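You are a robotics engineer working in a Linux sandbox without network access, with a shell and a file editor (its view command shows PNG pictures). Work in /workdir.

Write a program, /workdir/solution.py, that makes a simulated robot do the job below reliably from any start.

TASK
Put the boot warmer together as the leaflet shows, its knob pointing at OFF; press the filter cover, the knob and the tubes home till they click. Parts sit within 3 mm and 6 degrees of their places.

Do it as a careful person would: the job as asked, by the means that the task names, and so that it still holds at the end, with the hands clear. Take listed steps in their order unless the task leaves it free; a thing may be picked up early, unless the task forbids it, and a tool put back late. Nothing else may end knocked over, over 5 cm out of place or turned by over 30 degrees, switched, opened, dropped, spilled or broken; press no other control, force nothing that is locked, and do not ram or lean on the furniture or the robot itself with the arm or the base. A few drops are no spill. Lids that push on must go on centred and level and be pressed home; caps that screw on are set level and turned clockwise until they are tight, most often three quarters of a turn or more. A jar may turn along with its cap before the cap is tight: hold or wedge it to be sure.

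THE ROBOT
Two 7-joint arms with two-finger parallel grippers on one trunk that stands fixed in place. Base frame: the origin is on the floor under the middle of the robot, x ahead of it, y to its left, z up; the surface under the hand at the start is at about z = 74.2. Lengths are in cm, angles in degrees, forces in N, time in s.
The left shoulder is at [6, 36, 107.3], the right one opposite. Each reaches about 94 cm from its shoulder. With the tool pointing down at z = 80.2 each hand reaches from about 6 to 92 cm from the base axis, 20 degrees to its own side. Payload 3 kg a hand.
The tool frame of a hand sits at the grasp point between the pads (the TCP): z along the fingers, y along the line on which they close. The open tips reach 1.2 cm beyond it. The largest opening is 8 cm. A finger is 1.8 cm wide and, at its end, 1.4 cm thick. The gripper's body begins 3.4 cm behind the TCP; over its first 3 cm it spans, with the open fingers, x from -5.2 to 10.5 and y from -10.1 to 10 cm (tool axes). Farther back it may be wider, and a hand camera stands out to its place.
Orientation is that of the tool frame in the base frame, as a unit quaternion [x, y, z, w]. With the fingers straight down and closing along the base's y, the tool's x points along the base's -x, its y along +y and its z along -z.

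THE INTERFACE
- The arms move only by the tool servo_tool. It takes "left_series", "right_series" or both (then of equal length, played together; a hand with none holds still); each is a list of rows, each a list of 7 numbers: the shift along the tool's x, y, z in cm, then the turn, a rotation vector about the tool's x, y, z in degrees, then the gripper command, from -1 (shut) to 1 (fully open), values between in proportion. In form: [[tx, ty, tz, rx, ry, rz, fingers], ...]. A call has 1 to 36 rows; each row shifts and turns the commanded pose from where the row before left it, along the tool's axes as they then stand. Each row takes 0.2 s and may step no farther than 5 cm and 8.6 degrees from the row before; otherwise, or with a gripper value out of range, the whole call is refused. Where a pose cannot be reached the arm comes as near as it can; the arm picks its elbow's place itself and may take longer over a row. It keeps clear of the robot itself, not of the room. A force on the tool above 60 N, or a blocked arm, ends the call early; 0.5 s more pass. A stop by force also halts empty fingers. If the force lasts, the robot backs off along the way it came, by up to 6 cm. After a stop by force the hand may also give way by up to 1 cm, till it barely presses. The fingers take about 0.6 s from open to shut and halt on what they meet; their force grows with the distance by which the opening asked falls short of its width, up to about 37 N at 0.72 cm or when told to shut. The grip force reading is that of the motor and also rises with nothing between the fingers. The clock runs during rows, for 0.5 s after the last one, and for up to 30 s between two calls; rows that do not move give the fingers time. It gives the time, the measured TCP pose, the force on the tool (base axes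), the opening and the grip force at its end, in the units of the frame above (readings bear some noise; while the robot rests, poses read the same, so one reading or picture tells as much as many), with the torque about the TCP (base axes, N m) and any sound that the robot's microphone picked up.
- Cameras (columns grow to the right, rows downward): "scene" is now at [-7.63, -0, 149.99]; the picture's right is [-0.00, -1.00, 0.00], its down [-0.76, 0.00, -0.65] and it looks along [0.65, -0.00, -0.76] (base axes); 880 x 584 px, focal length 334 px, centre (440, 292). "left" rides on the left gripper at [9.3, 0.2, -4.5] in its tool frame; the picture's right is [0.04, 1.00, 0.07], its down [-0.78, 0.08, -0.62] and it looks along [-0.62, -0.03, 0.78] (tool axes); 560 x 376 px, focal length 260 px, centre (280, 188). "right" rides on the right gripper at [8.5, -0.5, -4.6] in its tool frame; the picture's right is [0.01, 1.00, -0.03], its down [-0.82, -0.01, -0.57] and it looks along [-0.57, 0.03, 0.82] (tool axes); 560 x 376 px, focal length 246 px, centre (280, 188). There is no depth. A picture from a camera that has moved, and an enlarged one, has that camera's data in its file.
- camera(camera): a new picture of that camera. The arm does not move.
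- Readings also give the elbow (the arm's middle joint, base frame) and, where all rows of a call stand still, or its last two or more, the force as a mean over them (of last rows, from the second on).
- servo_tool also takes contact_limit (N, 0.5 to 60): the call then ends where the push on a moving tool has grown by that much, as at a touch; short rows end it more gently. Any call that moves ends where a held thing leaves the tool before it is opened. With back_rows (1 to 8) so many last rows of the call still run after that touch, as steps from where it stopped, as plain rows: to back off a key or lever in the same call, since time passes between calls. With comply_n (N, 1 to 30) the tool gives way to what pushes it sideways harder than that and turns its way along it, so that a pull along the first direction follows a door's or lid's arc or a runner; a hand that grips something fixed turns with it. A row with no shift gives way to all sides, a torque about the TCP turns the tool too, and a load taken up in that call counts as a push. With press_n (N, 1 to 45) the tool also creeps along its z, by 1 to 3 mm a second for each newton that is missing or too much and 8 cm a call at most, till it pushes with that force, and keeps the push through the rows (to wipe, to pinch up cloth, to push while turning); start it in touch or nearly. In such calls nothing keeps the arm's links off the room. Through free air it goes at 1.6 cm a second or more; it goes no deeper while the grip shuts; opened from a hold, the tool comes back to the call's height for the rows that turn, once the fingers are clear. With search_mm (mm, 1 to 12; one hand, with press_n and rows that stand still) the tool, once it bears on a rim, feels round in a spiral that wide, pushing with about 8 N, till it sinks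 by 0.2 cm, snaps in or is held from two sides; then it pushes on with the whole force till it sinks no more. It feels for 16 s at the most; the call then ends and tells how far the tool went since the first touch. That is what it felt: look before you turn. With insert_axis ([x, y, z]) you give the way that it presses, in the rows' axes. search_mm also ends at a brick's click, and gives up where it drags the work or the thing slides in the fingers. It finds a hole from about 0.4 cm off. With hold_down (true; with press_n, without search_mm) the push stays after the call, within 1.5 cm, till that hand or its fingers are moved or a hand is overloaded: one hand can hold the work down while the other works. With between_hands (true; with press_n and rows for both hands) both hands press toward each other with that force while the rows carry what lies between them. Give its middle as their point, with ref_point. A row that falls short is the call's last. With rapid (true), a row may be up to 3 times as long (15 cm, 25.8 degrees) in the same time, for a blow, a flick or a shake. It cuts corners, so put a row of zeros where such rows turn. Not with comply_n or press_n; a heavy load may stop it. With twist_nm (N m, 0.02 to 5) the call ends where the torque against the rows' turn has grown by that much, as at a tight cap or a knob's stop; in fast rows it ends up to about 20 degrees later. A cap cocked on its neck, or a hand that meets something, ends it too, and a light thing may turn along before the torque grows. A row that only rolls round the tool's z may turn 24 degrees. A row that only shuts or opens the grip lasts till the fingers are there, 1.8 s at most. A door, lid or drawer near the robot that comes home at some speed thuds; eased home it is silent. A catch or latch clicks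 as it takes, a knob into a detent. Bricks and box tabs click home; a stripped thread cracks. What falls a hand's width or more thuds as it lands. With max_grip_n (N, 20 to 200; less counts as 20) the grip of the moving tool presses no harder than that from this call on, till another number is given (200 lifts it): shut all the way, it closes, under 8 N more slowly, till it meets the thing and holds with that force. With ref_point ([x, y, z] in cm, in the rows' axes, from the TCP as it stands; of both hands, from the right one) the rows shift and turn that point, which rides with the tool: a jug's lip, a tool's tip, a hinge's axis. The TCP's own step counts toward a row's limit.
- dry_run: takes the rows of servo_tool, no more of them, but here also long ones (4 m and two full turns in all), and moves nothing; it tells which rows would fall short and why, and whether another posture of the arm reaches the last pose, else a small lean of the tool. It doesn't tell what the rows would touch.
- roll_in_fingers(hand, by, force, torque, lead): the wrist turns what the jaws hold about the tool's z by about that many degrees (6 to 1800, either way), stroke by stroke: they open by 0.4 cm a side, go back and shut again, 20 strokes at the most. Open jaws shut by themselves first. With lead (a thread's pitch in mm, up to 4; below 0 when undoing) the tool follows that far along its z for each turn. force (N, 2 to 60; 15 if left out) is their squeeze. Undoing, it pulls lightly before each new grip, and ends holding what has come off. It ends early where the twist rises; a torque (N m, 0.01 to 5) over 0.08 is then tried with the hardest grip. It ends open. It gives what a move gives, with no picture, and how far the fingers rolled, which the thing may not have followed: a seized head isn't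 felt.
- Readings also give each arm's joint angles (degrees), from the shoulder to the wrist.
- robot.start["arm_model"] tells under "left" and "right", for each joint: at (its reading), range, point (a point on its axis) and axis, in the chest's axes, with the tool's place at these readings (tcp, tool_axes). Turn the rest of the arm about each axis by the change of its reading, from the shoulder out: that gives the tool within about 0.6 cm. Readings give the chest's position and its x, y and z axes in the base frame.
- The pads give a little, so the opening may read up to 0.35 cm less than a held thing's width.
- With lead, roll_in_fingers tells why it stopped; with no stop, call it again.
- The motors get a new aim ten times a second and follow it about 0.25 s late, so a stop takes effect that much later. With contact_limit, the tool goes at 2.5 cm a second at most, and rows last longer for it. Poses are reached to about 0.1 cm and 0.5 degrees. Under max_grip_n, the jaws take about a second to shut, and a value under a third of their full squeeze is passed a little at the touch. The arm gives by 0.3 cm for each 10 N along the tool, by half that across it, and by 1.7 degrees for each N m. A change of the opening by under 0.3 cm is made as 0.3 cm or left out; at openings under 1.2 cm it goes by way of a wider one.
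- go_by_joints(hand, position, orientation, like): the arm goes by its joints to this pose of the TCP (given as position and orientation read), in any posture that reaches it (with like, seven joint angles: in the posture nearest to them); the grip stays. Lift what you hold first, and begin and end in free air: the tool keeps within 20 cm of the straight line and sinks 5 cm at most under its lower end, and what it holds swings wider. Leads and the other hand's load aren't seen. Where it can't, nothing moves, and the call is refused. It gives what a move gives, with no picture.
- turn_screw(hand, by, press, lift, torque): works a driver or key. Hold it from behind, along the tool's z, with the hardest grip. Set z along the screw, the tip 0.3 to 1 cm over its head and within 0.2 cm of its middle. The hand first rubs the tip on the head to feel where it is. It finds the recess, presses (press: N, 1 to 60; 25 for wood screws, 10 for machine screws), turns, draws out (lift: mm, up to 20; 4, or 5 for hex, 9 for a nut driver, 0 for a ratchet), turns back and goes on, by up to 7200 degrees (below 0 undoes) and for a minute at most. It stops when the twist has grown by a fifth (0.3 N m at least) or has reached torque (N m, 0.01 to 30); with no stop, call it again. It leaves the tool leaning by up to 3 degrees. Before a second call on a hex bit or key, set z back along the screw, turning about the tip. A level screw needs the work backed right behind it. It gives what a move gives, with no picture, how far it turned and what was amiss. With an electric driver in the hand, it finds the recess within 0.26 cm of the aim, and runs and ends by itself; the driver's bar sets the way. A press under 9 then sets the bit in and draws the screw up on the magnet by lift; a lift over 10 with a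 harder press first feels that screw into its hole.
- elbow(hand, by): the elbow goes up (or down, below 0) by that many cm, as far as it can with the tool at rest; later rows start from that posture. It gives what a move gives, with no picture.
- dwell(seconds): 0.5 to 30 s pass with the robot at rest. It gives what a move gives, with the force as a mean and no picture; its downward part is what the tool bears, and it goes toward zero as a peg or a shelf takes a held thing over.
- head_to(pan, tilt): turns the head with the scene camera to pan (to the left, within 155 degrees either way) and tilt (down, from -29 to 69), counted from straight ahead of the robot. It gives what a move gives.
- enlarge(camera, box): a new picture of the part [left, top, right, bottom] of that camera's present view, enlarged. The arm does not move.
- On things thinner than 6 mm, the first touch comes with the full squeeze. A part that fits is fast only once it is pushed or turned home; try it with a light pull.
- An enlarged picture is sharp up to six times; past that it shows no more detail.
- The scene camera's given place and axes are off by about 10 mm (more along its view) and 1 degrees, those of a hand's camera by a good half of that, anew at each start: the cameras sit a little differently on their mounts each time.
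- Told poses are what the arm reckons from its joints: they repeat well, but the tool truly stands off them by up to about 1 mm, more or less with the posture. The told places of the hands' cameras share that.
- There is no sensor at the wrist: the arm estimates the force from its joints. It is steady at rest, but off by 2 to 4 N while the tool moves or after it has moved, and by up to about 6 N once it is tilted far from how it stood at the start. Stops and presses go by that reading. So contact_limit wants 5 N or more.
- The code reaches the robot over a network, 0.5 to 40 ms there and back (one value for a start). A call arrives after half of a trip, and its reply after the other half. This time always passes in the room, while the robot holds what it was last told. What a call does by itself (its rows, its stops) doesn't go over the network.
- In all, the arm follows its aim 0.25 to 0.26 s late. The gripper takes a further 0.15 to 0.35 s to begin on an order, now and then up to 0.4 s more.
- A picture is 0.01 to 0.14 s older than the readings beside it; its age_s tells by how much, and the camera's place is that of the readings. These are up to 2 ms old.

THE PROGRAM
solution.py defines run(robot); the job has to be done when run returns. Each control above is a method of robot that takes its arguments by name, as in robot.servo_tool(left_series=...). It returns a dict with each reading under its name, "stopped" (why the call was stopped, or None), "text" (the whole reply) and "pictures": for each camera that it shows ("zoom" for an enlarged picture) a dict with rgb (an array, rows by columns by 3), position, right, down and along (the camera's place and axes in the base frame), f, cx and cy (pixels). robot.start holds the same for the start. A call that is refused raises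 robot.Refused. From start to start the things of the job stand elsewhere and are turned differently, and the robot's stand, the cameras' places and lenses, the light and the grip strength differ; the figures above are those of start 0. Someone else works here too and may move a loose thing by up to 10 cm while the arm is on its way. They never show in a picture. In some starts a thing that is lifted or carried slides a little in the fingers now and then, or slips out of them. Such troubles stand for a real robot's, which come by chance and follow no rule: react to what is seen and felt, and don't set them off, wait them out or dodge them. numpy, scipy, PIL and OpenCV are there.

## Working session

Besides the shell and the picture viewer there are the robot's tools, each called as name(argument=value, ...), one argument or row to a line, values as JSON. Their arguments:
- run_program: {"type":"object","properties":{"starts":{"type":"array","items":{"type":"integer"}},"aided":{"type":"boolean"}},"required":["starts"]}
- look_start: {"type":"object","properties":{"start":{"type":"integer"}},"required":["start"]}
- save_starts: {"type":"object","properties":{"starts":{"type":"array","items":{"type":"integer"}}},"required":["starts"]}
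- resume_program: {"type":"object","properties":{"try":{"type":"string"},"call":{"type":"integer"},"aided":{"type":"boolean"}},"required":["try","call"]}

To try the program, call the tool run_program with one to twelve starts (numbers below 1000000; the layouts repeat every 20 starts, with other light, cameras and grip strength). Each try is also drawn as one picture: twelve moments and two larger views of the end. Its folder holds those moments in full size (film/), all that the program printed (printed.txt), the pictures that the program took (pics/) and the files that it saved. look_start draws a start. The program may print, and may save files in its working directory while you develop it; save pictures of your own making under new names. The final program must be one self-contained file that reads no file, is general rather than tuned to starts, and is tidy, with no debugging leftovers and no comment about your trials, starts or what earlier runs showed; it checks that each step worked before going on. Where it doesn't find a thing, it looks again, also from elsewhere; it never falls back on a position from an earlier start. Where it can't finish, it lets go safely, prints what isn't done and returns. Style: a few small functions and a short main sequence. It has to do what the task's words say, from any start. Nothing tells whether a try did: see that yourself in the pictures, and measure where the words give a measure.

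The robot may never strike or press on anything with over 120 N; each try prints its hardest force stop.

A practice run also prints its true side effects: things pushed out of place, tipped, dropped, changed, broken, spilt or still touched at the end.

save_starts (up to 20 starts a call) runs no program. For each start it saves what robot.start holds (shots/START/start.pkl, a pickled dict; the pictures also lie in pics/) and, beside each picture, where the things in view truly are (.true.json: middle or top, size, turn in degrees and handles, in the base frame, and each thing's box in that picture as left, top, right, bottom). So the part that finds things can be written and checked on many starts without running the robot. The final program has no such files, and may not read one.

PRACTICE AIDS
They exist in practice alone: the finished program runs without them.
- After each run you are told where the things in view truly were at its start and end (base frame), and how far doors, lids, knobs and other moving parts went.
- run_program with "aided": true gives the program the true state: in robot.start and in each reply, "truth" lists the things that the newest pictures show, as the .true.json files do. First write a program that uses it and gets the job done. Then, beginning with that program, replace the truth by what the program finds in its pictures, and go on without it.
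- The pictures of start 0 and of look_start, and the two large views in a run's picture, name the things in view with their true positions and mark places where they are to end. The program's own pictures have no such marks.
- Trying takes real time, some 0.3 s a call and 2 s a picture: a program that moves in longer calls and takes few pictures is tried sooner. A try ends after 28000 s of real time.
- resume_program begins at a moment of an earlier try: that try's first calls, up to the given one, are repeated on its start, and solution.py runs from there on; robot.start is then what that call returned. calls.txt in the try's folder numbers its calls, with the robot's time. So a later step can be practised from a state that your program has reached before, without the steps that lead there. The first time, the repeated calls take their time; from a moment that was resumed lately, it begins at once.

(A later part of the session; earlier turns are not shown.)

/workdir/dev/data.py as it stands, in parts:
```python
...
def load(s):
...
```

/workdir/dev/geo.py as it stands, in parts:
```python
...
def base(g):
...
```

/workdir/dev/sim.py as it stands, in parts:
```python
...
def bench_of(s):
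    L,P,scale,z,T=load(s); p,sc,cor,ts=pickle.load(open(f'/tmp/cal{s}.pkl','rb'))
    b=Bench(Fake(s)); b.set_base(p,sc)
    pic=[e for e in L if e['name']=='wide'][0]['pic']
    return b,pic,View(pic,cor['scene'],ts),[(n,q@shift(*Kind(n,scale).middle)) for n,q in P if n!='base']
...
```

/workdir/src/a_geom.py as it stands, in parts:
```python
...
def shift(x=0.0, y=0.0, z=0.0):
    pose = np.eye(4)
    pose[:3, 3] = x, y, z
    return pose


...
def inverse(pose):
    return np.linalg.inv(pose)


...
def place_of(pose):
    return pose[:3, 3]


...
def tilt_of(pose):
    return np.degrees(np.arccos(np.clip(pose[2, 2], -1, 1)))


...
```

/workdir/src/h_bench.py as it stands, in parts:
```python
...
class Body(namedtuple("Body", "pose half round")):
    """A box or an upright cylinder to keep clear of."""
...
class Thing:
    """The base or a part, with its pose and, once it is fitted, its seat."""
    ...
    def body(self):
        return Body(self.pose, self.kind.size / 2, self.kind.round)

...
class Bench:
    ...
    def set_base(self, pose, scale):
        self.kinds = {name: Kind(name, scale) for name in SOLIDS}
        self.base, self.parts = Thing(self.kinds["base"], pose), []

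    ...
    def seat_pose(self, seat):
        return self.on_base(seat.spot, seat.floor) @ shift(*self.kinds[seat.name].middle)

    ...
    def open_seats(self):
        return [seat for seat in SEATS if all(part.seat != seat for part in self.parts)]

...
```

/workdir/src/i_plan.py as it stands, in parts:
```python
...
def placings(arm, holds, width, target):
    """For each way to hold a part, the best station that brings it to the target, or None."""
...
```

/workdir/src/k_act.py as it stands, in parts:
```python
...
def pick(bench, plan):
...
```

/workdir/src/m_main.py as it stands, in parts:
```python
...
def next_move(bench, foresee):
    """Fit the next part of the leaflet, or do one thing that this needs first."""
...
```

```bash
cd /workdir && cat src/i_plan.py src/j_survey.py
```

```text
# ---------------------------------------------------------------- planning

HOVER = 6.5
Station = namedtuple("Station", "cost arm tool joints")
Target = namedtuple("Target", "goals obstacles hover seat")
Transfer = namedtuple("Transfer", "cost part width pick target")


def clearances(arm, obstacles, joints, on_tool):
    middles, radii = arm_spheres(arm.kinematics, joints, on_tool)
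    return least_gaps(obstacles, middles) - radii


def stations(arm, obstacles, tools, opening, ways=(HOVER * UP,)):
    """For each tool pose: what it costs the arm to work there and along these ways from there, and its posture."""
    _, first, back = np.unique(np.round(tools, 2).reshape(-1, 16) + 0.0, axis=0, return_index=True, return_inverse=True)
    goals = np.array(tools)[first]
    joints, reached = arm.kinematics.solve(goals)
    for way in ways:
        reached &= arm.kinematics.solve(shift(*way) @ goals, joints)[1]
    middles, radii = arm_spheres(arm.kinematics, joints, hand_spheres(opening))
    offsets = np.vstack([subdivided([0 * way, way], step=2.5) for way in ways])
    gaps = np.min([least_gaps(obstacles, middles + offset) for offset in offsets], axis=0) - radii
    cost = (8 * (1 + goals[:, 2, 2]) + 0.3 * np.sum(np.maximum(1.5 - gaps, 0) ** 2, axis=1)
            + arm.kinematics.strain(joints) + np.where(reached & (gaps.min(axis=1) > 0.1), 0, np.inf))
    return [Station(cost[k], arm, tool, joints[k]) for tool, k in zip(tools, back.ravel())]


def workable(options):
    return sorted((option for option in options if option.cost < np.inf), key=lambda option: option.cost)


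def cheapest(options):
    return next(iter(workable(options)), None)


def grasps(part):
    """The tool poses that can take the part, under the width that it has between the fingers."""
    kind, axes = part.kind, part.pose[:3, :3]
    upright = abs(axes[2, 2]) > 0.7
    heading = yaw_of(part.pose if upright else part.pose @ turn(y=90))
    height = kind.half_extent(axes[2])
    lowest = -height + ((FRAME_TOP - DECK) * kind.scale + 0.1 if kind.name == "felt" and upright else 0.4)
    found = {}
    for yaw, pitch in itertools.product(range(0, 360, 15 if kind.round and upright else 90), (-30, -15, 0, 15, 30, 45)):
        tool = pointing_down(heading + yaw, pitch)
        ahead = unit(tool[:3, 0] * [1, 1, 0])
        width, length = (2 * kind.half_extent(axis @ axes) for axis in (tool[:3, 1], ahead))
        level = max(height - 2.2, lowest + np.abs(tool[2, :3]) @ [0.9, 0, 1.2]) if upright else max(height - 2.8, 0.1)
        to_end = length / 2 - 2.2
        offsets = [0] if upright or length < 6.4 else [-np.sign(pitch) * to_end] if abs(pitch) > 15 else [-to_end, 0, to_end]
        if width < OPEN - 1:
            found.setdefault(round(width, 1), []).extend(
                shift(*place_of(part.pose) + level * UP + offset * ahead) @ tool for offset in offsets)
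    return found


def picks(bench, part):
    """The part's widths, each with the stations from which one arm can take it across that width."""
    options = [(width, workable(stations(arm, bench.obstacles(part), tools, min(width + SLACK, OPEN))))
               for width, tools in grasps(part).items() for arm in bench.arms]
    return [(width, found) for width, found in options if found]


def seat_target(bench, seat):
    goals = raised(bench.seat_pose(seat), bench.slide(seat)) @ bench.kinds[seat.name].symmetries()
    beneath = [part for part in bench.fitted if part.seat.spot == seat.spot]
    return Target(goals, bench.obstacles(*beneath), bench.depth(seat) + 4.5, seat)


def placings(arm, holds, width, target):
    """For each way to hold a part, the best station that brings it to the target, or None."""
    tools = target.goals @ inverse(np.array(holds))[:, None]
    owners, columns = np.nonzero(tools[..., 2, 2] < 0.1)
    if not len(owners):
        return [None] * len(holds)
    found = stations(arm, target.obstacles, tools[owners, columns], width + RELEASE, (target.hover * UP,))
    return [cheapest(found[k] for k in np.flatnonzero(owners == owner)) for owner in range(len(holds))]


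def transfer(bench, part, target):
    """The best way to bring the part to the target, or None."""
    options = []
    for width, found in picks(bench, part):
        ends = placings(found[0].arm, [inverse(pick.tool) @ part.pose for pick in found], width, target)
        options += [Transfer(pick.cost + end.cost, part, width, pick, target) for pick, end in zip(found, ends) if end]
    return cheapest(options)


def route(arm, obstacles, joints):
    """The postures along the lowest way to these joint angles that keeps clear of the obstacles."""
    on_tool = hand_spheres(arm.width)
    if arm.load:
        on_tool = np.vstack([on_tool, np.insert(apply(arm.hold, arm.load.kind.inner_points), 3, 0.5, axis=1)])
    lifted = []
    for end in (arm.joints, joints):
        pose = arm.kinematics.forward(end)[0]
        back = unit((arm.kinematics.shoulder - place_of(pose)) * [1, 1, 0])
        lifts = [shift(*up * UP + inward * back) @ pose for up, inward in ((6, 0), (13, 0), (22, 0), (14, 9), (28, 14))]
        lifted.append([end, *arm.kinematics.solve(lifts, end)[0]])
    options = []
    for i, j in sorted(itertools.product(range(6), repeat=2), key=sum):
        path = subdivided([arm.joints, lifted[0][i], lifted[1][j], joints], [2, 2, 1.5, 1.5, 1, 1, 1], 6)
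        gaps = clearances(arm, obstacles, path, on_tool).min(axis=1)
        gone = np.cumsum(np.r_[0, norm(np.diff(path, axis=0))])
        wanted = np.minimum(np.minimum(gaps[0] + 0.05 * gone, gaps[-1] + 0.05 * (gone[-1] - gone)) - 0.3, 3)
        options.append(((gaps - wanted).min(), path))
        if options[-1][0] > 0:
            break
    return best_of(options)[1]


def travel(station, obstacles, height=0):
    """Bring the arm to the station, or to this height above it."""
    arm, goal = station.arm, raised(station.tool, height)
    joints = arm.kinematics.solve([goal], station.joints)[0][0]
    path = route(arm, obstacles, joints)
    if arm.follow([*arm.kinematics.forward(path[1:-1])[0], goal]):
        raise Trouble(f"the {arm.hand} arm was stopped on its way")
    wrists = arm.kinematics.forward(np.array([arm.joints, joints]))[1][:, 5]
    if not arm.is_at(goal, 3) or norm(wrists[0] - wrists[1]) > 2:
        arm.go_by_joints(goal, joints)
    arm.move(goal, 0.3)


def park(arm, obstacles):
    """Take the arm up and aside, out of the scene camera's view."""
    side = np.sign(arm.kinematics.shoulder[1])
    goal = shift(*arm.kinematics.shoulder + [30, 16 * side, 7]) @ pointing_down(20 * side)
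    if not arm.is_at(goal, 1):
        travel(Station(0, arm, goal, arm.kinematics.solve([goal])[0][0]), obstacles)


def go_to(bench, station, height=0, opening=None, obstacles=None):
    """Park the other arm, set the fingers and travel to the station."""
    obstacles = obstacles or bench.obstacles()
    for arm in bench.arms:
        if arm is not station.arm:
            park(arm, obstacles)
    if opening:
        station.arm.opening = min(opening, OPEN)
    travel(station, obstacles, height)


def viewpoints(arm, obstacles, point, ranges, asides=(0,)):
    """The stations from which the arm's camera has the point at these ranges, so far aside in its picture."""
    tools = []
    for yaw, pitch, away, aside in itertools.product(range(0, 360, 30), (-25, 0, 35), ranges, asides):
        sight = apply(arm.camera.mount, away * unit(np.array([aside, -0.1, 1])))
        tools.append(shift(*point) @ pointing_down(yaw, pitch) @ shift(*-sight))
    return workable(stations(arm, obstacles, tools, OPEN, ways=(-2 * UP,)))


# ---------------------------------------------------------------- looking round

WORK_RADIUS, TALLEST_PART, FINGERTIPS = 45, 17, 1.2


def ball(centre, radius):
    return centre + radius * unit(np.array(list(itertools.product((-1, 0, 1), repeat=3))))


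def slab(point, height):
    """A body that covers the whole table up to this height above the point."""
    return Body(shift(*point), np.array([200, 200, height]), False)


def work_area(centre):
    return square(centre + [0, 5, 0], WORK_RADIUS, 5) * [0.7, 1, 1] + centre * [0.3, 0, 0]


def see_leaflets(bench, view):
    """Note the leaflets as boards that lean back from their foot lines."""
    bench.leaflets = []
    view = view.past(thing.corners for thing in [bench.base] + bench.parts)
    while len(bench.leaflets) < 3 and (ends := foot_line(view, bench.centre)) is not None:
        x, y, _ = ends[1] - ends[0]
        foot = shift(*ends.mean(axis=0)) @ turn(z=np.degrees(np.arctan2(-x, y)))
        half = np.array([12, max(np.hypot(x, y) / 2 + 1, 20), 15.5])
        bench.leaflets.append(Body(foot @ turn(y=18) @ shift(half[0], 0, half[2]), half, False))
        view = view.past([bench.leaflets[-1].grown(2).corners])


def see_clutter(bench, view):
    view = view.past(thing.corners for thing in [bench.base] + bench.parts + bench.leaflets)
    bench.clutter = [Body(shift(*middle), np.array([radius, radius, 2 + radius]), True)
                     for middle, radius in clutter_discs(view, bench.centre)]


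def finds(bench, kind, rests, view, centre, radius):
    """Such parts, resting like this, at the places that nothing else takes up, with their scores."""
    taken = bench.bodies() + [leaflet.grown([0, 20, 0]) for leaflet in bench.leaflets]
    for pose in likeliest(kind, guesses(kind, rests, view, centre, radius, taken), 12):
        clear_view = bench.unhidden(view, pose)
        score, pose = settled(kind, pose, clear_view)
        refuted = sum(other.kind is kind and distance(other.pose, pose) < 1 for other in bench.refuted)
        yield score * min(1, share_shown(kind, pose, clear_view) / 0.7) * 0.8 ** refuted, Thing(kind, pose)


def add_parts(bench, view, centre, radius):
    """Search the view for the parts that are not accounted for: the easiest to see and the usual rests first."""
    for rests, name in itertools.product((RESTS, ODD_RESTS), ("cover", "cup", "nozzle", "knob", "tube", "felt")):
        found = finds(bench, bench.kinds[name], rests[name], view, centre, radius) if bench.missing(name) else []
        for score, part in sorted(found, key=lambda entry: -entry[0]):
            has_room = np.percentile(least_gaps(bench.bodies(), apply(part.pose, part.kind.inner_points)), 20) > 0
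            if score > ENOUGH[name] and has_room and bench.missing(name):
                bench.parts.append(part)


def still_there(bench, part, view):
    view = bench.unhidden(view, part.pose, part)
    return (share_shown(part.kind, part.pose, view) < 0.6
            or support(part.kind, refined(part.kind, part.pose, view, reaches=(0.4, 0.3, 0.2)), view) > SURE)


def track_base(bench, view):
    """Follow the base, in case it has been moved."""
    base, covered = bench.base, [part.corners for part in bench.fitted]
    score, pose = settled(base.kind, base.pose, view.past(covered))
    if score < 0.6:
        score, pose, _ = best_of([(score, pose, None), find_base(view, bench.centre, 15, [base.kind.scale])])
    if score < LIKELY:
        raise Trouble("the base is not to be seen")
    if norm(apply(pose, base.kind.corners) - base.corners).max() > 0.2:
        bench.move_base(pose)
        view = bench.scene.look(base.corners).past(part.corners for part in bench.fitted)
        bench.move_base(refined(base.kind, pose, view))


def look_round(bench):
    """Clear the scene camera's view and bring what is known of the table up to date."""
    for arm in bench.arms:
        park(arm, bench.obstacles())
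    view = bench.scene.look(work_area(bench.centre))
    track_base(bench, view)
    bench.parts = [part for part in bench.parts if part.seat or still_there(bench, part, view)]
    if not bench.fitted:
        see_leaflets(bench, view)
    add_parts(bench, view, bench.centre, WORK_RADIUS)
    if not bench.fitted:
        see_leaflets(bench, view)
    see_clutter(bench, view)


def look_from_above(bench, *names):
    """Search with the hands' cameras, on the base and round it, for such parts as the scene camera does not show."""
    for offset in ((0, 0, DECK * bench.base.kind.scale), (8, 16, 0), (8, -16, 0), (-15, 22, 0), (-15, -22, 0), (5, 40, 0)):
        point, obstacles = bench.centre + offset, bench.obstacles() + [slab(bench.centre, TALLEST_PART)]
        if not any(map(bench.missing, names)):
            break
        station = cheapest(option._replace(cost=option.cost + 30 * (option.tool @ arm.camera.mount)[2, 2])
                           for arm in bench.arms if not arm.load for option in viewpoints(arm, obstacles, point, (34, 45)))
        if station:
            go_to(bench, station, obstacles=obstacles)
            view = station.arm.camera.look(ball(point, 22))
            for level in {point[2], bench.centre[2]}:
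                add_parts(bench, view, np.r_[point[:2], level], 12 if level > bench.centre[2] else 22)


def base_views(bench, arm, count=5):
    """Pictures of the base that the arm's camera takes from stations as unlike each other as can be."""
    middle, outline = place_of(bench.base.pose), bench.base.body.grown([3, 3, 0]).corners
    obstacles = [slab(bench.centre, TALLEST_PART), *[leaflet.grown(4) for leaflet in bench.leaflets]]
    options = viewpoints(arm, obstacles, middle, (27, 38, 52), (-0.55, 0, 0.55))
    options = options[:max(20, len(options) * 2 // 3)]
    traits = np.array([np.r_[option.tool[:3, 0], option.tool[:3, 2], apply(inverse(option.tool), middle) / 25] for option in options])
    chosen = [0]
    while len(chosen) < count:
        chosen.append(norm(traits[:, None] - traits[chosen]).min(axis=1).argmax())
    pictures = []
    for station in sorted((options[k] for k in chosen), key=lambda option: option.joints[6]):
        go_to(bench, station, obstacles=obstacles)
        pictures.append(arm.camera.picture(outline))
    park(arm, obstacles)
    table = square(bench.centre, 20, 1)
    arm.camera.table_tone = np.median([View(picture).past([outline]).tone_at(table) for picture in pictures], axis=0)
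    return [View(picture, table_tone=arm.camera.table_tone) for picture in pictures]


def calibrate(bench, views, deck_height=None):
    """Settle the base's pose, the kit's size and the cameras' corrections."""
    base = bench.base
    middle_height = deck_height and deck_height - DECK * base.kind.scale + base.kind.middle[2]
    score, pose, scale, corrections = calibration(base.kind, base.pose, views, middle_height)
    if score < LIKELY:
        raise Trouble("the pictures of the base do not agree")
    bench.set_base(pose, scale)
    for camera in [bench.scene] + [arm.camera for arm in bench.arms]:
        camera.correction = corrections[camera.name]


def felt_deck_height(bench):
    """The height of the base's top by a light touch, or None if no hand gets there."""
    spot = raised(bench.on_base((0, 1), DECK), FINGERTIPS + 0.5)
    tools = [spot @ pointing_down(yaw) for yaw in range(0, 360, 15)]
    station = cheapest(option for arm in bench.arms for option in stations(arm, bench.obstacles(), tools, 1.3))
    if not station:
        return None
    arm = station.arm
    go_to(bench, station, HOVER, opening=1.3)
    arm.move(raised(station.tool, 0.7))
    touched = arm.feel(raised(station.tool, -1.7), step=0.15)
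    if touched:
        arm.press(8, rows=4)
    height = arm.pose[2, 3] - FINGERTIPS
    arm.move(raised(station.tool, HOVER))
    park(arm, bench.obstacles())
    return height if touched and abs(height + FINGERTIPS + 0.5 - spot[2, 3]) < 0.8 else None


def get_bearings(bench):
    """Find the base, calibrate the cameras on it, and find the parts."""
    centre = np.array([60, 0, ROUGH_TABLE_HEIGHT])
    for arm in bench.arms:
        park(arm, [slab(centre, TALLEST_PART)])
    picture = bench.scene.picture(work_area(centre))
    bench.scene.table_tone = View(picture).tone_at(square(centre + [5, 15, 0], 20, 1))
    view = View(picture, table_tone=bench.scene.table_tone)
    score, pose, scale = find_base(view, centre, WORK_RADIUS, USUAL_SCALE * np.array([0.93, 1, 1.07]))
    if score < LIKELY:
        raise Trouble("the base is not to be seen")
    bench.set_base(pose, scale)
    see_leaflets(bench, view)
    views = [(arm.hand, view) for arm in bench.arms for view in base_views(bench, arm)]
    views.append(("scene", View(bench.scene.picture(bench.base.corners), table_tone=bench.scene.table_tone)))
    calibrate(bench, views)
    look_round(bench)
    calibrate(bench, views, felt_deck_height(bench))
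    look_round(bench)
    look_from_above(bench, *bench.kinds)
    bench.footing = [*bench.base.body.corners, *[place_of(part.pose) for part in bench.parts]]
```

```bash
cd /workdir && cat src/k_act.py src/l_way.py src/m_main.py; cat dev/data.py dev/sim.py dev/par.sh dev/t5.py dev/viz.py
```

```text
# ---------------------------------------------------------------- handling parts

IN_HAND, IN_PLACE = (0.5, 0.2, 0.5, 0.5, 3, 0.5), (0.5, 0.5, 0.3, 0.3, 0.3, 2)
SOFT = ("felt", "cup")


def look_closely(bench, arm, part):
    """Measure the part from right above it, and tell the shift from where it was thought to be."""
    kind, before = part.kind, part.pose
    view = bench.unhidden(arm.camera.look(part.body.grown(2.5).corners), before, part)
    spot = np.r_[place_of(before)[:2], part.corners[:, 2].min()]
    spread = ON_TABLE if spot[2] < bench.centre[2] + 0.3 else ADRIFT
    others = likeliest(kind, guesses(kind, RESTS[kind.name] + ODD_RESTS[kind.name], view, spot, 4), 4)
    found = [settled(kind, pose, view, spread) for pose in [before] + others]
    score, pose = best_of((score - 0.1 * (abs(tilt_of(pose) - tilt_of(before)) > 45), pose) for score, pose in found)
    if found[0][0] > score - 0.03:
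        score, pose = found[0]
    if score < LIKELY:
        bench.parts.remove(part)
        bench.refuted.append(part)
        raise Trouble(f"the {kind.name} is not where it was seen")
    part.pose = pose
    if norm(part.corners - apply(before, kind.corners)).max() > 1.2:
        raise Trouble(f"the {kind.name} lies otherwise than it was seen")
    return pose @ inverse(before)


def pick(bench, plan):
    arm, part = plan.pick.arm, plan.part
    go_to(bench, plan.pick, HOVER, opening=plan.width + SLACK)
    tool = look_closely(bench, arm, part) @ plan.pick.tool
    arm.move(raised(tool, HOVER - 1))
    if arm.feel(tool, step=0.5, force=8) and not arm.is_at(tool, 0.3):
        arm.move(raised(tool, HOVER))
        raise Trouble(f"the hand met something over the {part.kind.name}")
    arm.grip(0, max_grip_n=20 if part.kind.name in SOFT else 200)
    if abs(arm.width - plan.width) < 0.8:
        arm.load, arm.hold = part, inverse(arm.pose) @ part.pose
        bench.parts.remove(part)
    else:
        arm.grip(max(plan.width + SLACK, arm.width + RELEASE))
    arm.move(raised(tool, HOVER))
    if not arm.load:
        raise Trouble(f"the fingers missed the {part.kind.name}")


def measure_hold(arm, view):
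    """Find how the part sits in the fingers; it may have slid."""
    kind, view = arm.load.kind, view.at(inverse(arm.pose) @ view.pose)
    slips = [shift(x, 0, z) for x in (-0.8, 0, 0.8) for z in (-0.6, 0, 0.8)] + [turn(y=angle) for angle in (-20, -10, 10, 20)]
    found = [settled(kind, slip @ arm.hold, view, IN_HAND) for slip in slips]
    score, hold = best_of((score - 0.02 * distance(hold, arm.hold), hold) for score, hold in found)
    if score < LIKELY:
        raise Trouble(f"the {kind.name} cannot be made out in the fingers")
    arm.hold = hold


def seat_in_view(bench, seat, view):
    """The seat's pose as this view shows it, or as it is known if the view does not show what carries it."""
    carrier = bench.carrier(seat)
    view = view.past(part.corners for part in bench.fitted if carrier is bench.base)
    if share_shown(carrier.kind, carrier.pose, view) < 0.1:
        return bench.seat_pose(seat)
    score, pose = settled(carrier.kind, carrier.pose, view, IN_PLACE)
    if score < LIKELY:
        raise Trouble("the base is not where it was seen")
    return pose @ inverse(carrier.pose) @ bench.seat_pose(seat)


def nearest_alike(kind, goal, pose):
    """Of the poses in which the part sits as in the goal, the one that is turned least from this pose."""
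    return min(goal @ kind.symmetries(), key=lambda alike: norm(turn_between(pose, alike)))


def aim(bench, arm, seat, target):
    """From over the seat, measure the part and the seat in one picture. The tool's pose for letting go."""
    kind = arm.load.kind
    for _ in range(3):
        held = Thing(kind, arm.pose @ arm.hold)
        view = arm.camera.look(np.vstack([held.body.grown(1).corners, ball(place_of(bench.on_base(seat.spot, seat.rim)), 4)]))
        measure_hold(arm, view)
        held.pose = arm.pose @ arm.hold
        goal = raised(seat_in_view(bench, seat, view.past([held.corners])), bench.slide(seat))
        tool = nearest_alike(kind, goal, held.pose) @ inverse(arm.hold)
        if arm.is_at(raised(tool, target.hover), 0.7):
            break
        arm.move(raised(tool, target.hover))
    return tool


def lower_into(bench, arm, seat, tool):
    """Feel the part down into its seat, searching round if it comes to stand on the rim."""
    depth = bench.depth(seat)
    arm.move(raised(tool, depth + 1.3), within=0.04)
    if arm.feel(raised(tool, -0.1), step=0.25) and arm.pose[2, 3] - tool[2, 3] > depth - 0.35:
        arm.press(10, search_mm=4)
        if arm.pose[2, 3] - tool[2, 3] > depth - 0.2:
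            raise Trouble(f"the {seat.name} does not go in")
    if seat.name in CLICKING or arm.pose[2, 3] - tool[2, 3] > 0.25:
        arm.press(20 if seat.name in CLICKING else 10, comply_n=5)


def press_home(bench, arm, seat):
    """Press on the part's top with the fingertips, harder and harder, till it clicks."""
    clicks, opening = bench.link.clicks, CLICKING[seat.name]
    top = raised(bench.seat_pose(seat), bench.kinds[seat.name].middle[2] + FINGERTIPS)
    tools = [top @ pointing_down(yaw, pitch) for yaw in range(0, 360, 15) for pitch in (-20, 0, 20)]
    station = cheapest(stations(arm, bench.obstacles(), tools, opening))
    if not station:
        return
    standing = Thing(bench.kinds[seat.name], raised(bench.seat_pose(seat), 0.5))
    go_to(bench, station, 3.5, opening, bench.obstacles() + [standing.body])
    if arm.feel(raised(station.tool, -0.5)):
        for force in (30, 45):
            if bench.link.clicks == clicks:
                arm.press(force, comply_n=5)
        if bench.link.clicks == clicks:
            arm.move(raised(station.tool, 1.5))
            arm.feel(raised(station.tool, -2.5), step=0.12, force=50)
    arm.move(raised(station.tool, HOVER))


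def inspect(bench, arm, part, seat, clicked):
    """Look whether the part sits in its seat, and note it as fitted or as loose."""
    kind, placed = part.kind, Thing(part.kind, bench.seat_pose(seat))
    arm.grip(OPEN)
    view = arm.camera.look(placed.body.grown(3).corners)
    goal = seat_in_view(bench, seat, view.past([placed.corners] * (seat.name != "cup")))
    view = view.past([bench.carrier(seat).corners] * (seat.name == "cup"))
    score, part.pose = best_of(settled(kind, raised(goal, height), view, ADRIFT) for height in (0, 0.7))
    miss = place_of(part.pose) - place_of(goal)
    skew = norm(turn_between(goal, part.pose)[:3 if len(kind.symmetries()) < 5 else 2])
    sits = score > LIKELY and norm(miss[:2]) < 0.3 and abs(miss[2]) < 0.4 and skew < 5
    if sits or clicked:
        part.seat, part.pose = seat, placed.pose
    if part.seat or score > LIKELY:
        bench.parts.append(part)
    if not part.seat:
        raise Trouble(f"the {seat.name} does not sit right")
    if not sits:
        bench.doubts.append(f"the {seat.name} clicked, but does not look as if it sat right")
    if seat.name in CLICKING and not clicked:
        bench.doubts.append(f"the {seat.name} sits in its place, but was not heard to click")


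def carry(bench, arm, target):
    """Bring the held part over the target."""
    station = placings(arm, [arm.hold], arm.width, target)[0]
    if not station:
        raise Trouble(f"the {arm.load.kind.name} cannot be brought to its place as it is held")
    go_to(bench, station, target.hover)
    return station


def fit(bench, arm, seat):
    """Put the held part into this seat."""
    part, target, clicks = arm.load, seat_target(bench, seat), bench.link.clicks
    carry(bench, arm, target)
    tool = aim(bench, arm, seat, target)
    try:
        lower_into(bench, arm, seat, tool)
    except Trouble:
        if arm.load:
            arm.move(raised(tool, target.hover))
            raise
    if arm.load:
        arm.let_go()
    arm.move(raised(arm.pose, target.hover))
    if seat.name in CLICKING and bench.link.clicks == clicks:
        press_home(bench, arm, seat)
    inspect(bench, arm, part, seat, seat.name in CLICKING and bench.link.clicks > clicks)


def set_down(bench, arm, target):
    part, tool = arm.load, carry(bench, arm, target).tool
    arm.feel(raised(tool, -0.3), step=0.4)
    part.pose = arm.pose @ arm.hold
    part.pose = part.kind.resting(part.pose, np.r_[place_of(part.pose)[:2], bench.centre[2]])
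    arm.let_go()
    bench.parts.append(part)
    arm.move(raised(tool, target.hover))


def push(bench, plan):
    arm = plan.start.arm
    go_to(bench, plan.start, HOVER, opening=OPEN)
    blocked = arm.feel(plan.start.tool, step=0.5, force=8) or arm.feel(shift(*plan.way) @ plan.start.tool, force=10)
    arm.move(raised(arm.pose, HOVER))
    bench.parts.remove(plan.part)
    if blocked:
        raise Trouble(f"the hand met something as it pushed the {plan.part.kind.name}")


# ---------------------------------------------------------------- making way

Push = namedtuple("Push", "cost part start way after")


def fitting(bench, parts, seats):
    """The best transfer of one of these parts to one of these seats, or None."""
    return cheapest(plan for part in parts for seat in seats if (plan := transfer(bench, part, seat_target(bench, seat))))


def free_spots(bench, part, count=6):
    """The most open places of the table."""
    spots = np.array([spot for spot in square(bench.centre, WORK_RADIUS, 2) if bench.has_footing(spot)])
    room = least_gaps(bench.clutter + bench.bodies(part), spots + UP)
    for _ in range(count):
        if room.max() > part.kind.size.min():
            yield spots[room.argmax()]
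            room[norm(spots - spots[room.argmax()]) < 8] = 0


def resting_places(bench, part):
    """The part as it could be set down elsewhere, each time with the target for that."""
    kind = part.kind
    for spot, (rest, period) in itertools.product(free_spots(bench, part), RESTS[kind.name]):
        for yaw in range(0, 360 if kind.name == "knob" else max(period, 1), 45):
            moved = Thing(kind, kind.resting(turn(z=yaw) @ rest, spot))
            if least_gaps(bench.clutter + bench.bodies(part), moved.corners).min() > 1.5:
                yield moved, Target(moved.pose @ kind.symmetries(), bench.obstacles(part), HOVER, None)


def removal(bench, part, wanted, seats):
    """A transfer of the part to a free spot after which the wanted part can be fitted, or None."""
    for moved, target in resting_places(bench, part) if picks(bench, part) else []:
        plan = transfer(bench, part, target)
        if plan and fitting(bench.supposing(part, moved, before=seats[0]), [moved if wanted is part else wanted], seats):
            return plan
    return None


def pushes(bench, tube):
    """The ways to push a lying tube along or across its axis with the open fingers."""
    along = unit(tube.pose[:3, 2] * [1, 1, 0])
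    across, others = np.cross(UP, along), bench.clutter + bench.bodies(tube)
    heading = np.degrees(np.arctan2(across[1], across[0]))
    reaches = (along, tube.kind.size[2] / 2 + OPEN / 2 + 2.6), (across, tube.kind.size[0] / 2 + 1)
    for sign, (axis, reach), length in itertools.product((1, -1), reaches, (4, 7, 11, 16, 21)):
        way, start = sign * axis * length, place_of(tube.pose) - sign * axis * (reach + 0.7)
        swept = tube.corners[::10] + subdivided([0 * way, way], step=2)[1:, None]
        if least_gaps(others, swept).min() > 0.7 and bench.has_footing(place_of(tube.pose) + way, margin=4):
            tools = [shift(*start + lift * UP) @ pointing_down(heading + yaw, pitch)
                     for yaw in (0, 180) for pitch in (-22, -15, 0, 15, 22) for lift in (0.2, 0.9)]
            way += sign * axis * 0.7
            station = cheapest(moving for arm in bench.arms
                               for lowered, moving in zip(stations(arm, bench.obstacles(), tools, OPEN),
                                                          stations(arm, bench.obstacles(tube), tools, OPEN, (way, way + HOVER * UP)))
                               if lowered.cost < np.inf)
            if station:
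                yield Push(station.cost + length / 3, tube, station, way, Thing(tube.kind, shift(*sign * axis * length) @ tube.pose))


def freeing_push(bench, tube, seats):
    """The first of one or two pushes after which the tube can be taken, or None."""
    firsts = [(plan, bench.supposing(tube, plan.after)) for plan in workable(pushes(bench, tube))]
    seconds = ((plan, after.supposing(plan.after, then.after)) for plan, after in firsts
               for then in workable(pushes(after, plan.after)) if abs(unit(then.way) @ unit(plan.way)) < 0.5)
    return next((plan for plan, after in itertools.chain(firsts, seconds) if picks(after, after.parts[-1])), None)


def make_way(bench, parts, seats):
    """Move one thing so that one of these parts can be brought to one of these seats."""
    for wanted in parts:
        near = [other for other in bench.loose() if other is not wanted and distance(other.pose, wanted.pose) < 25]
        blockers = (other for other in near if fitting(bench.supposing(other, before=seats[0]), [wanted], seats))
        for part in itertools.chain([wanted], blockers):
            if plan := removal(bench, part, wanted, seats):
                pick(bench, plan)
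                return set_down(bench, plan.pick.arm, plan.target)
    for tube in parts:
        if tube.kind.name == "tube" and tilt_of(tube.pose) > 45 and (plan := freeing_push(bench, tube, seats)):
            return push(bench, plan)
    raise Trouble(f"no way was found to take the {seats[0].name}")


# ---------------------------------------------------------------- the job

ATTEMPTS = 12


def shut_in_later(bench):
    """The cups and nozzles that could not be taken once the tubes stand, each with its seats."""
    for part in bench.loose("cup", "nozzle"):
        seats = [seat for seat in SEATS if seat.name == part.kind.name]
        if not fitting(bench.supposing(before=seats[0]), [part], seats):
            yield part, seats


def next_move(bench, foresee):
    """Fit the next part of the leaflet, or do one thing that this needs first."""
    name = bench.open_seats()[0].name
    seats = [seat for seat in bench.open_seats() if seat.name == name]
    if not bench.loose(name):
        look_from_above(bench, name)
    if not bench.loose(name):
        raise Trouble(f"no {name} is to be seen")
    if foresee and name == "tube" and len(seats) == 2:
        for part, later_seats in shut_in_later(bench):
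            return make_way(bench, [part], later_seats)
        for tube in bench.loose(name):
            if not fitting(bench, [tube], seats):
                return make_way(bench, [tube], seats)
    plan = fitting(bench, bench.loose(name), seats)
    if not plan:
        return make_way(bench, bench.loose(name), seats)
    pick(bench, plan)
    return fit(bench, plan.pick.arm, plan.target.seat)


def empty_hands(bench):
    """Set down on the table whatever a hand still holds."""
    for arm in bench.arms:
        for _, target in resting_places(bench, arm.load) if arm.load else []:
            if placings(arm, [arm.hold], arm.width, target)[0]:
                set_down(bench, arm, target)
                break


def attempt(step, *arguments):
    """Do a step; tell whether it went through, and print why if it did not."""
    try:
        step(*arguments)
    except Trouble as trouble:
        print(f"Setback: {trouble}.")
        return False
    return True


def fit_next(bench):
    """Tell whether one more part could be fitted."""
    fitted = len(bench.fitted)
    for round_ in range(ATTEMPTS):
        attempt(next_move, bench, round_ < ATTEMPTS - 4)
        attempt(look_round, bench)
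        attempt(empty_hands, bench)
        if len(bench.fitted) > fitted:
            return True
    return False


def run(robot):
    bench = Bench(robot)
    if not any(attempt(get_bearings, bench) for _ in range(3)):
        print("Not done: the base could not be located, so nothing was fitted.")
        return
    while bench.open_seats() and fit_next(bench):
        pass
    faults = bench.doubts + [f"a {seat.name} is not fitted" for seat in bench.open_seats()]
    print(f"Not done: {'; '.join(faults)}." if faults else "The boot warmer is put together.")
import pickle,glob,sys,time,os
sys.path.insert(0,'/workdir/dev')
from viz import sheet
exec(''.join(open(f).read() for f in sorted(glob.glob('/workdir/src/*.py'))))
NAMES={'boot warmer base':'base','felt filter':'felt','filter cover':'cover','timer knob':'knob','air tube':'tube','drip cup':'cup','nozzle':'nozzle'}
def load(s):
    L=pickle.load(open(glob.glob(f'/workdir/runs/00[89]_start{s}/log.pkl')[0],'rb'))
    T={}
    for e in L:
        for t in e['truth']: T[(t['name'],tuple(t.get('centre',())))]=t
    T=list(T.values()); b=[t for t in T if t['name']=='boot warmer base'][0]
    scale=(b['size'][0]+b['size'][1])/32; z=b['foot_top_z'][0]; P=[]
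    for t in T:
        if t['name'] in NAMES:
            Q=shift(*t['centre'][:2],z)@turn(z=t['yaw'])
            if t['tilt']==90: Q=shift(*t['centre'][:2],z+1.55*scale)@turn(z=t['yaw'])@turn(90)@shift(z=-6.5*scale)
            P.append((NAMES[t['name']],Q))
    return L,P,scale,z,T
def draw(pic,items,gain=1.3,r=10):
    im=np.clip(pic['rgb']*gain,0,255).astype(np.uint8)
    for shape,pose,view in items:
        p=visible_edges(shape,pose,view)[0]
        for u in view.project(apply(pose,p)): cv2.circle(im,tuple(int(round(a*16)) for a in u),r,(255,255,0),-1,cv2.LINE_AA,4)
    return im
from data import *
class Fake:
    class Refused(Exception): pass
    def __init__(s,n): s.start=pickle.load(open(f'/workdir/shots/{n}/start.pkl','rb'))
    def camera(s,camera): return dict(text='',pictures=s.start['pictures'])
def bench_of(s):
    L,P,scale,z,T=load(s); p,sc,cor,ts=pickle.load(open(f'/tmp/cal{s}.pkl','rb'))
    b=Bench(Fake(s)); b.set_base(p,sc)
    pic=[e for e in L if e['name']=='wide'][0]['pic']
    return b,pic,View(pic,cor['scene'],ts),[(n,q@shift(*Kind(n,scale).middle)) for n,q in P if n!='base']
def show(b,pic,v):
    im=draw(pic,[(t.kind,t.pose,v) for t in b.parts],r=6)
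    for w in b.leaflets: cv2.polylines(im,[v.project(w.corners[[0,1,3,2]]).astype(np.int32)],True,(255,0,0),2)
    for c in b.clutter:
        t=np.linspace(0,6.3,20); cv2.polylines(im,[v.project(apply(c.pose,np.c_[np.cos(t),np.sin(t),0*t]*c.half[0])).astype(np.int32)],True,(0,255,255),1)
    return im
#!/bin/bash
# run a script on all 20 layouts on two processors
export OMP_NUM_THREADS=1 OPENBLAS_NUM_THREADS=1
cd /workdir/dev; python3 $1 0 1 2 3 4 5 6 7 8 9 > /tmp/o1.txt 2>&1 & 
cd /workdir/dev; python3 $1 10 11 12 13 14 15 16 17 18 19 > /tmp/o2.txt 2>&1; wait; cat /tmp/o1.txt /tmp/o2.txt
from sim import *
for s in map(int,sys.argv[1:]):
    b,pic,v,tr=bench_of(s); t0=time.time()
    see_leaflets(b,v); t1=time.time(); add_parts(b,v,b.centre,WORK_RADIUS); t2=time.time(); see_leaflets(b,v); see_clutter(b,v)
    ok=lambda p,n,t: n==p.kind.name and distance(p.pose,t)<1.2 and abs(p.pose[2,2]-t[2,2])<.1
    print(s,'miss',[n for n,t in tr if not any(ok(p,n,t) for p in b.parts)],'false',[p.kind.name for p in b.parts if not any(ok(p,n,t) for n,t in tr)],' '.join(f"{p.kind.name[:2]}{support(p.kind,p.pose,b.unhidden(v,p.pose,p))*100:.0f}" for p in b.parts),len(b.clutter),round(t1-t0),round(t2-t1),flush=True)
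    cv2.imwrite(f'/tmp/s{s}.png',show(b,pic,v)); pickle.dump(([(p.kind.name,p.pose) for p in b.parts],[tuple(x) for x in b.leaflets],[tuple(x) for x in b.clutter]),open(f'/tmp/w{s}.pkl','wb'))
import numpy as np, pickle, cv2
from PIL import Image
def proj(pic, P):
    d = np.asarray(P) - pic['position']; z = d @ pic['along']
    return np.stack([pic['cx'] + pic['f'] * (d @ pic['right']) / z, pic['cy'] + pic['f'] * (d @ pic['down']) / z], -1) - 0.5
def rect(pic, o, ex, ey, xr, yr, k=25, grid=1, gain=1.0):
    X, Y = np.meshgrid(np.arange(xr[0], xr[1], 1 / k), np.arange(yr[0], yr[1], 1 / k))
    uv = proj(pic, o + X[..., None] * ex + Y[..., None] * ey).astype(np.float32)
    im = cv2.remap(pic['rgb'], uv[..., 0], uv[..., 1], cv2.INTER_CUBIC)
    im = np.clip(im * gain, 0, 255).astype(np.uint8)
    if grid:
        ov = im.copy()
        for x in np.arange(np.ceil(xr[0]/grid)*grid, xr[1], grid):
            c = int(round((x - xr[0]) * k)); cv2.line(ov, (c, 0), (c, im.shape[0]), (255, 0, 0) if x == 0 else (0, 255, 255), 1)
        for y in np.arange(np.ceil(yr[0]/grid)*grid, yr[1], grid):
            c = int(round((y - yr[0]) * k)); cv2.line(ov, (0, c), (im.shape[1], c), (255, 0, 0) if y == 0 else (0, 255, 255), 1)
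        im = cv2.addWeighted(im, .75, ov, .25, 0)
        for x in np.arange(np.ceil(xr[0]/grid)*grid, xr[1], grid): cv2.putText(im, f'{x:g}', (int((x - xr[0]) * k), 10), 0, .35, (255, 255, 0))
        for y in np.arange(np.ceil(yr[0]/grid)*grid, yr[1], grid): cv2.putText(im, f'{y:g}', (0, int((y - yr[0]) * k)), 0, .35, (255, 255, 0))
    return im
def sheet(ims, cols, path, scale=1):
    H = max(i.shape[0] for i in ims); W = max(i.shape[1] for i in ims)
    rows = -(-len(ims) // cols); out = np.zeros((rows * H, cols * W, 3), np.uint8)
    for k, i in enumerate(ims):
        if i.ndim == 2: i = np.dstack([i]*3)
        out[k // cols * H:k // cols * H + i.shape[0], k % cols * W:k % cols * W + i.shape[1]] = i
    if scale != 1: out = cv2.resize(out, None, fx=scale, fy=scale, interpolation=cv2.INTER_AREA if scale<1 else cv2.INTER_CUBIC)
    Image.fromarray(out).save(path)
```

View /workdir/start0/pics/000_scene.png

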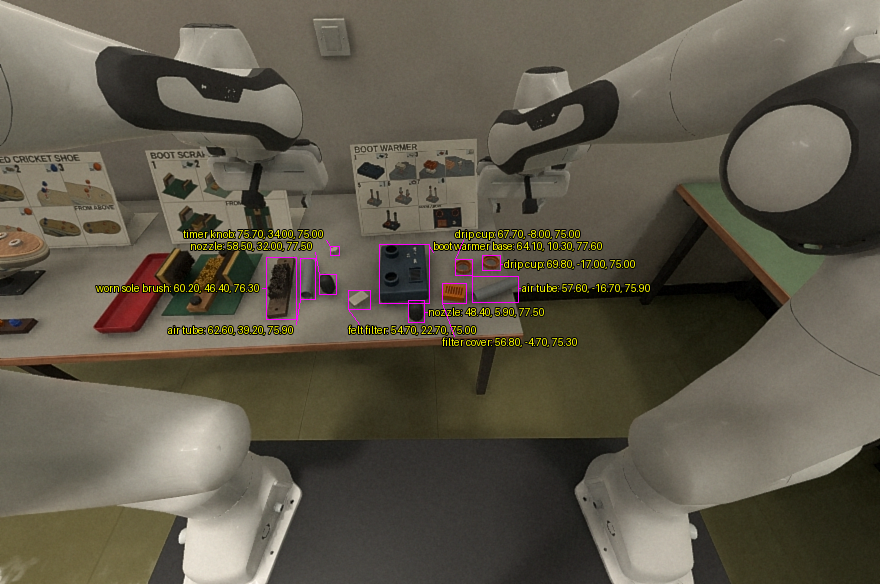

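```bash
cd /workdir && ls /tmp/cal*.pkl /tmp/w*.pkl | wc -l; mkdir -p dev/cache && cp /tmp/cal*.pkl /tmp/w*.pkl dev/cache/; python3 - <<'E'
import pickle
d=pickle.load(open('/workdir/dev/tubefix.pkl','rb'))
k=list(d)[:3]; print(len(d),k, d[k[0]])
E
cat dev/bundle.py; cat dev/t.py; ls; cat runs/009_start12/calls.txt | head -20
```

```text
40
36 [(0, np.float64(62.6), np.float64(39.2)), (0, np.float64(57.6), np.float64(-16.7)), (1, np.float64(47.5), np.float64(6.4))] [[-1.90808995e-01 -6.01073294e-17  9.81627183e-01  6.26000000e+01]
 [ 9.81627183e-01 -1.16836813e-17  1.90808995e-01  3.92000000e+01]
 [ 0.00000000e+00  1.00000000e+00  6.12323400e-17  7.58614063e+01]
 [ 0.00000000e+00  0.00000000e+00  0.00000000e+00  1.00000000e+00]]
from data import *
np.set_printoptions(precision=3,suppress=True,linewidth=200)
k=Kind('base',1.15); S=1.15
cent=np.array([(0,0),*SOCKETS,FRAME,FRAME,SPINDLE]); names=['body','sock-','sock+','frame','grille','spindle']
def group(p):
    u=(p+k.middle)/S; g=np.zeros(len(u),int)
    for i in (1,2): g[norm(u[:,:2]-cent[i])<2.2]=i
    f=(np.abs(u[:,:2]-cent[3])<[2.75,1.95]).all(1); g[f]=3
    g[f&(np.abs(u[:,:2]-cent[3])<[2.3,1.4]).all(1)]=4; g[norm(u[:,:2]-cent[5])<.4]=5
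    return g,u
H=np.zeros((30,30)); b=np.zeros(30); res=[]
for s in range(20):
    L,P,scale,z,T=load(s); B=[p for n,p in P if n=='base'][0]@shift(z=3.2*scale)
    for e in L:
        if not e['name'].startswith('cal'): continue
        v=View(e['pic']); g=square(place_of(B)-[0,0,3.6],20,1); g=g[v.past([apply(B,k.corners)]).shows(g)]
        v=View(e['pic'],table_tone=v.tone_at(g))
        Q=refined(k,followed(k,sized(B,scale/S),v,2),v,(1,1,2,1,1,3))
        if support(k,Q,v)<.6: print('skip',s,support(k,Q,v)); continue
        p,found,n,t=match_edges(k,Q,v,.12); g,u=group(p)
        def miss(x):
            c=x[6:].reshape(6,5)[g]; w=u.copy(); d=u[:,:2]-cent[g]
            w[:,:2]+=c[:,:2]+d*c[:,3:5]; w[:,2]+=c[:,2]*np.where(g==0,u[:,2]<2,np.where(g==4,1,u[:,2]>DECK+.3))
            return ((v.project(apply(nudged(Q,x),w*S-k.middle))-found)*n).sum(1)
        r=miss(np.zeros(36)); J=np.stack([(miss(np.eye(36)[i]*1e-4)-r)/1e-4 for i in range(36)],1); w=t/(.05**2+r**2)
        A=J.T*w@J; c=J.T@(w*r); M=A[6:,:6]@np.linalg.inv(A[:6,:6]); H+=A[6:,6:]-M@A[:6,6:]; b+=c[6:]-M@c[:6]; res.append(np.median(np.abs(r)))
H[[0,1,3],[0,1,3]]+=1e12
x=-np.linalg.solve(H+np.eye(30),b).reshape(6,5)
for n,r in zip(names,x): print(n,r)
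print(len(res),np.median(res))
from data import *
np.set_printoptions(precision=2,suppress=True,linewidth=200)
for s in map(int,sys.argv[1:]):
    L,P,scale,z,T=load(s); B=[p for n,p in P if n=='base'][0]@shift(z=3.2*scale); t0=time.time()
    pic=lambda n:[e['pic'] for e in L if e['name']==n]
    c=np.array([60,0,74.2])
    def tone(p,c,hide=()): v=View(p); g=square(c,20,1); return v.past(hide).tone_at(g)
    ts=tone(pic('wide')[0],c+[5,15,0])
    a,p,sc=find_base(View(pic('wide')[0],table_tone=ts),c,40,(1.07,1.15,1.23)); t1=time.time()
    line=f"{s} {a:.2f} {place_of(p)-place_of(B)} {wrap(yaw_of(p)-yaw_of(B)):.1f} {sc/scale:.3f} |"
    views=[('scene',View(pic('sbase')[0],table_tone=ts))]
    for h in HANDS:
        th=tone(pic('cal_'+h)[0],place_of(p)-[0,0,3.6],[apply(p,Kind('base',1.4).corners)]) if pic('cal_'+h) else 0
        views+=[(h,View(q,table_tone=th)) for q in pic('cal_'+h)]
    a,p,sc,cor=calibration(Kind('base',sc),p,views)
    print(s,len(views),f"{a:.2f} {place_of(p)-place_of(B)} {wrap(yaw_of(p)-yaw_of(B)):.1f} {sc/scale:.3f}",round(t1-t0),round(time.time()-t1),flush=True)
    pickle.dump((p,sc,cor,ts),open(f'/tmp/cal{s}.pkl','wb'))
dev
pics
runs
shots
solution.py
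src
start0
survey.py
1 1.6 s go_by_joints
2 3.6 s go_by_joints
3 3.6 s camera
4 3.7 s enlarge
5 3.7 s enlarge
6 3.7 s enlarge
7 6.3 s go_by_joints
8 6.3 s enlarge
9 9.0 s go_by_joints
10 9.0 s enlarge
11 11.6 s go_by_joints
12 11.6 s enlarge
13 14.2 s go_by_joints
14 14.2 s enlarge
15 14.2 s camera
16 16.2 s go_by_joints
17 18.7 s go_by_joints
18 18.8 s enlarge
19 22.2 s go_by_joints
20 22.2 s enlarge
```

```bash
cd /workdir && cat >> dev/sim.py <<'E'
FIX=pickle.load(open('/workdir/dev/tubefix.pkl','rb'))
def true_bench(s):
    """bench with true parts, and seen leaflets and clutter"""
    b,pic,v,tr=bench_of(s)
    L,P,scale,z,T=load(s)
    b.set_base([p for n,p in P if n=='base'][0]@shift(z=3.2*scale),scale)
    _,lf,cl=pickle.load(open(f'/tmp/w{s}.pkl','rb'))
    b.leaflets=[Body(*x) for x in lf]; b.clutter=[Body(*x) for x in cl]
    for n,q in tr:
        key=(s,round(q[0,3],1),round(q[1,3],1))
        b.parts.append(Thing(b.kinds[n],FIX[key] if n=='tube' and key in FIX else q))
    b.footing=[*b.base.body.corners,*[place_of(p.pose) for p in b.parts]]
    return b
E
cat > dev/t6.py <<'E'
from sim import *
import data
np.set_printoptions(precision=1,suppress=True,linewidth=200)
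out=[]
def fpick(bench,plan):
    arm=plan.pick.arm; arm.load,arm.hold=plan.part,inverse(plan.pick.tool)@plan.part.pose; bench.parts.remove(plan.part); arm._w=plan.width
    out.append(f"{plan.part.kind.name[:2]}{arm.hand[0].upper()}{plan.cost:.0f}/{180-tilt_of(plan.pick.tool):.0f}")
def ffit(bench,arm,seat):
    p=arm.load; arm.load=None; p.seat=seat; p.pose=bench.seat_pose(seat); bench.parts.append(p)
def fset(bench,arm,target):
    st=placings(arm,[arm.hold],arm._w,target)[0]; p=arm.load; old=p.pose; p.pose=st.tool@arm.hold; arm.load=None; bench.parts.append(p); out[-1]+=f"(moved {place_of(old)[:2]}->{place_of(p.pose)[:2]} t{tilt_of(p.pose):.0f})"
def fpush(bench,plan):
    plan.part.pose=plan.after.pose; out.append(f"PUSH{plan.start.arm.hand[0]}{plan.way[:2]}c{plan.cost:.0f}")
data.pick,data.fit,data.set_down,data.push=fpick,ffit,fset,fpush
for s in map(int,sys.argv[1:]):
    b=true_bench(s); t0=time.time(); out.clear(); worst=0
    try:
        for k in range(25):
            if not b.open_seats(): break
            t1=time.time(); next_move(b,True); worst=max(worst,time.time()-t1)
    except Trouble as e: out.append('FAIL '+str(e))
    print(s,' '.join(out),f'[{time.time()-t0:.0f}s max {worst:.0f}]',flush=True)
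E
time dev/par.sh t6.py
```

```text
0 feL3/15 coL3/15 knL3/15 FAIL no way was found to take the tube [7s max 0]
1 feR1/15 coR4/30 knL3/15 tuR6/45 tuL6/30 cuL2/15 cuR2/15 noL0/0 noL0/0 [12s max 6]
2 feR1/0 coR5/0 knR3/15 cuR4/0(moved [ 74.6 -24. ]->[54.   3.2] t0) tuR6/30 tuL9/15 cuR2/15 cuR2/15 noR0/0 noR0/0 [16s max 6]
3 feR1/0 coR3/15 knR3/15 cuR3/15(moved [ 80.8 -25.4]->[54.4  3.4] t0) noR1/15(moved [ 81.  -12.4]->[68.4  3.4] t0) tuL4/15(moved [77.1 11.1]->[ 50.4 -14.6] t90) tuR5/45 tuR6/45 cuR2/15 cuR2/15 noR0/0 noR0/0 [28s max 8]
4 feL5/0(moved [79.  10.9]->[78.6  3.4] t0) feR3/15 coR3/15 knR4/30 tuL0/0 tuL6/45 cuR2/15 cuR2/15 noR0/0 noL0/0 [12s max 6]
5 feR1/15 coR2/15 knL3/15 tuR6/45 tuL11/0 cuR2/15 cuR2/15 noL0/0 noL1/15 [12s max 7]
6 feR1/15 coR3/15 knR6/0 FAIL no way was found to take the tube [12s max 0]
7 feR1/15 coL3/15 knR3/15 tuL6/45 tuR6/45 cuR2/15 cuR2/15 noR0/0 noR1/15 [14s max 8]
8 feL1/15 coL3/15 knR3/15 FAIL no way was found to take the tube [7s max 0]
9 feR1/15 coR3/15 knR3/15 tuR6/45 tuR6/45 cuL2/0 cuL2/15 noL0/0 noL0/0 [13s max 7]
10 feR1/15 coL4/30 knR3/15 tuR0/0 tuR5/45 cuR2/15 cuL2/15 noL0/0 noR0/0 [12s max 7]
11 feR2/15 coL3/15 knR3/15 tuR6/45 tuL9/15 cuR2/15 cuL2/0 noR0/0 noL0/0 [11s max 5]
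12 feL2/15 coR4/15 knL3/15 PUSHl[ 0.7 -4.7]c2 FAIL no way was found to take the tube [13s max 6]
13 feL3/15 coL3/15 knL3/15 tuR7/30 tuL8/15 cuR2/15 cuR2/15 noL0/0 FAIL no way was found to take the nozzle [14s max 7]
14 feL1/15 coR6/30 knL3/15 FAIL no way was found to take the tube [8s max 0]
15 feL1/15 FAIL no way was found to take the cover [1s max 0]
16 feR1/15 coL3/15 knR3/15 tuR6/45 tuR6/45 cuL2/15 cuR2/15 noL0/0 noR0/0 [14s max 8]
17 feL1/15 noL0/0(moved [40.  -6.4]->[ 41.6 -14.8] t0) coL4/30 knR3/15 PUSHl[ 0.1 -7.7]c3 tuR7/30 tuR9/15 cuR2/15 cuR2/15 noL0/0 noR0/0 [18s max 6]
18 noR0/0(moved [ 60.  -26.3]->[71.2 -7.8] t0) feR1/0 FAIL no way was found to take the cover [2s max 1]
19 feL1/15 coL3/15 knL4/15 FAIL no way was found to take the cup [2s max 0]
real	2m17.153s
user	3m51.575s
sys	0m0.867s
```

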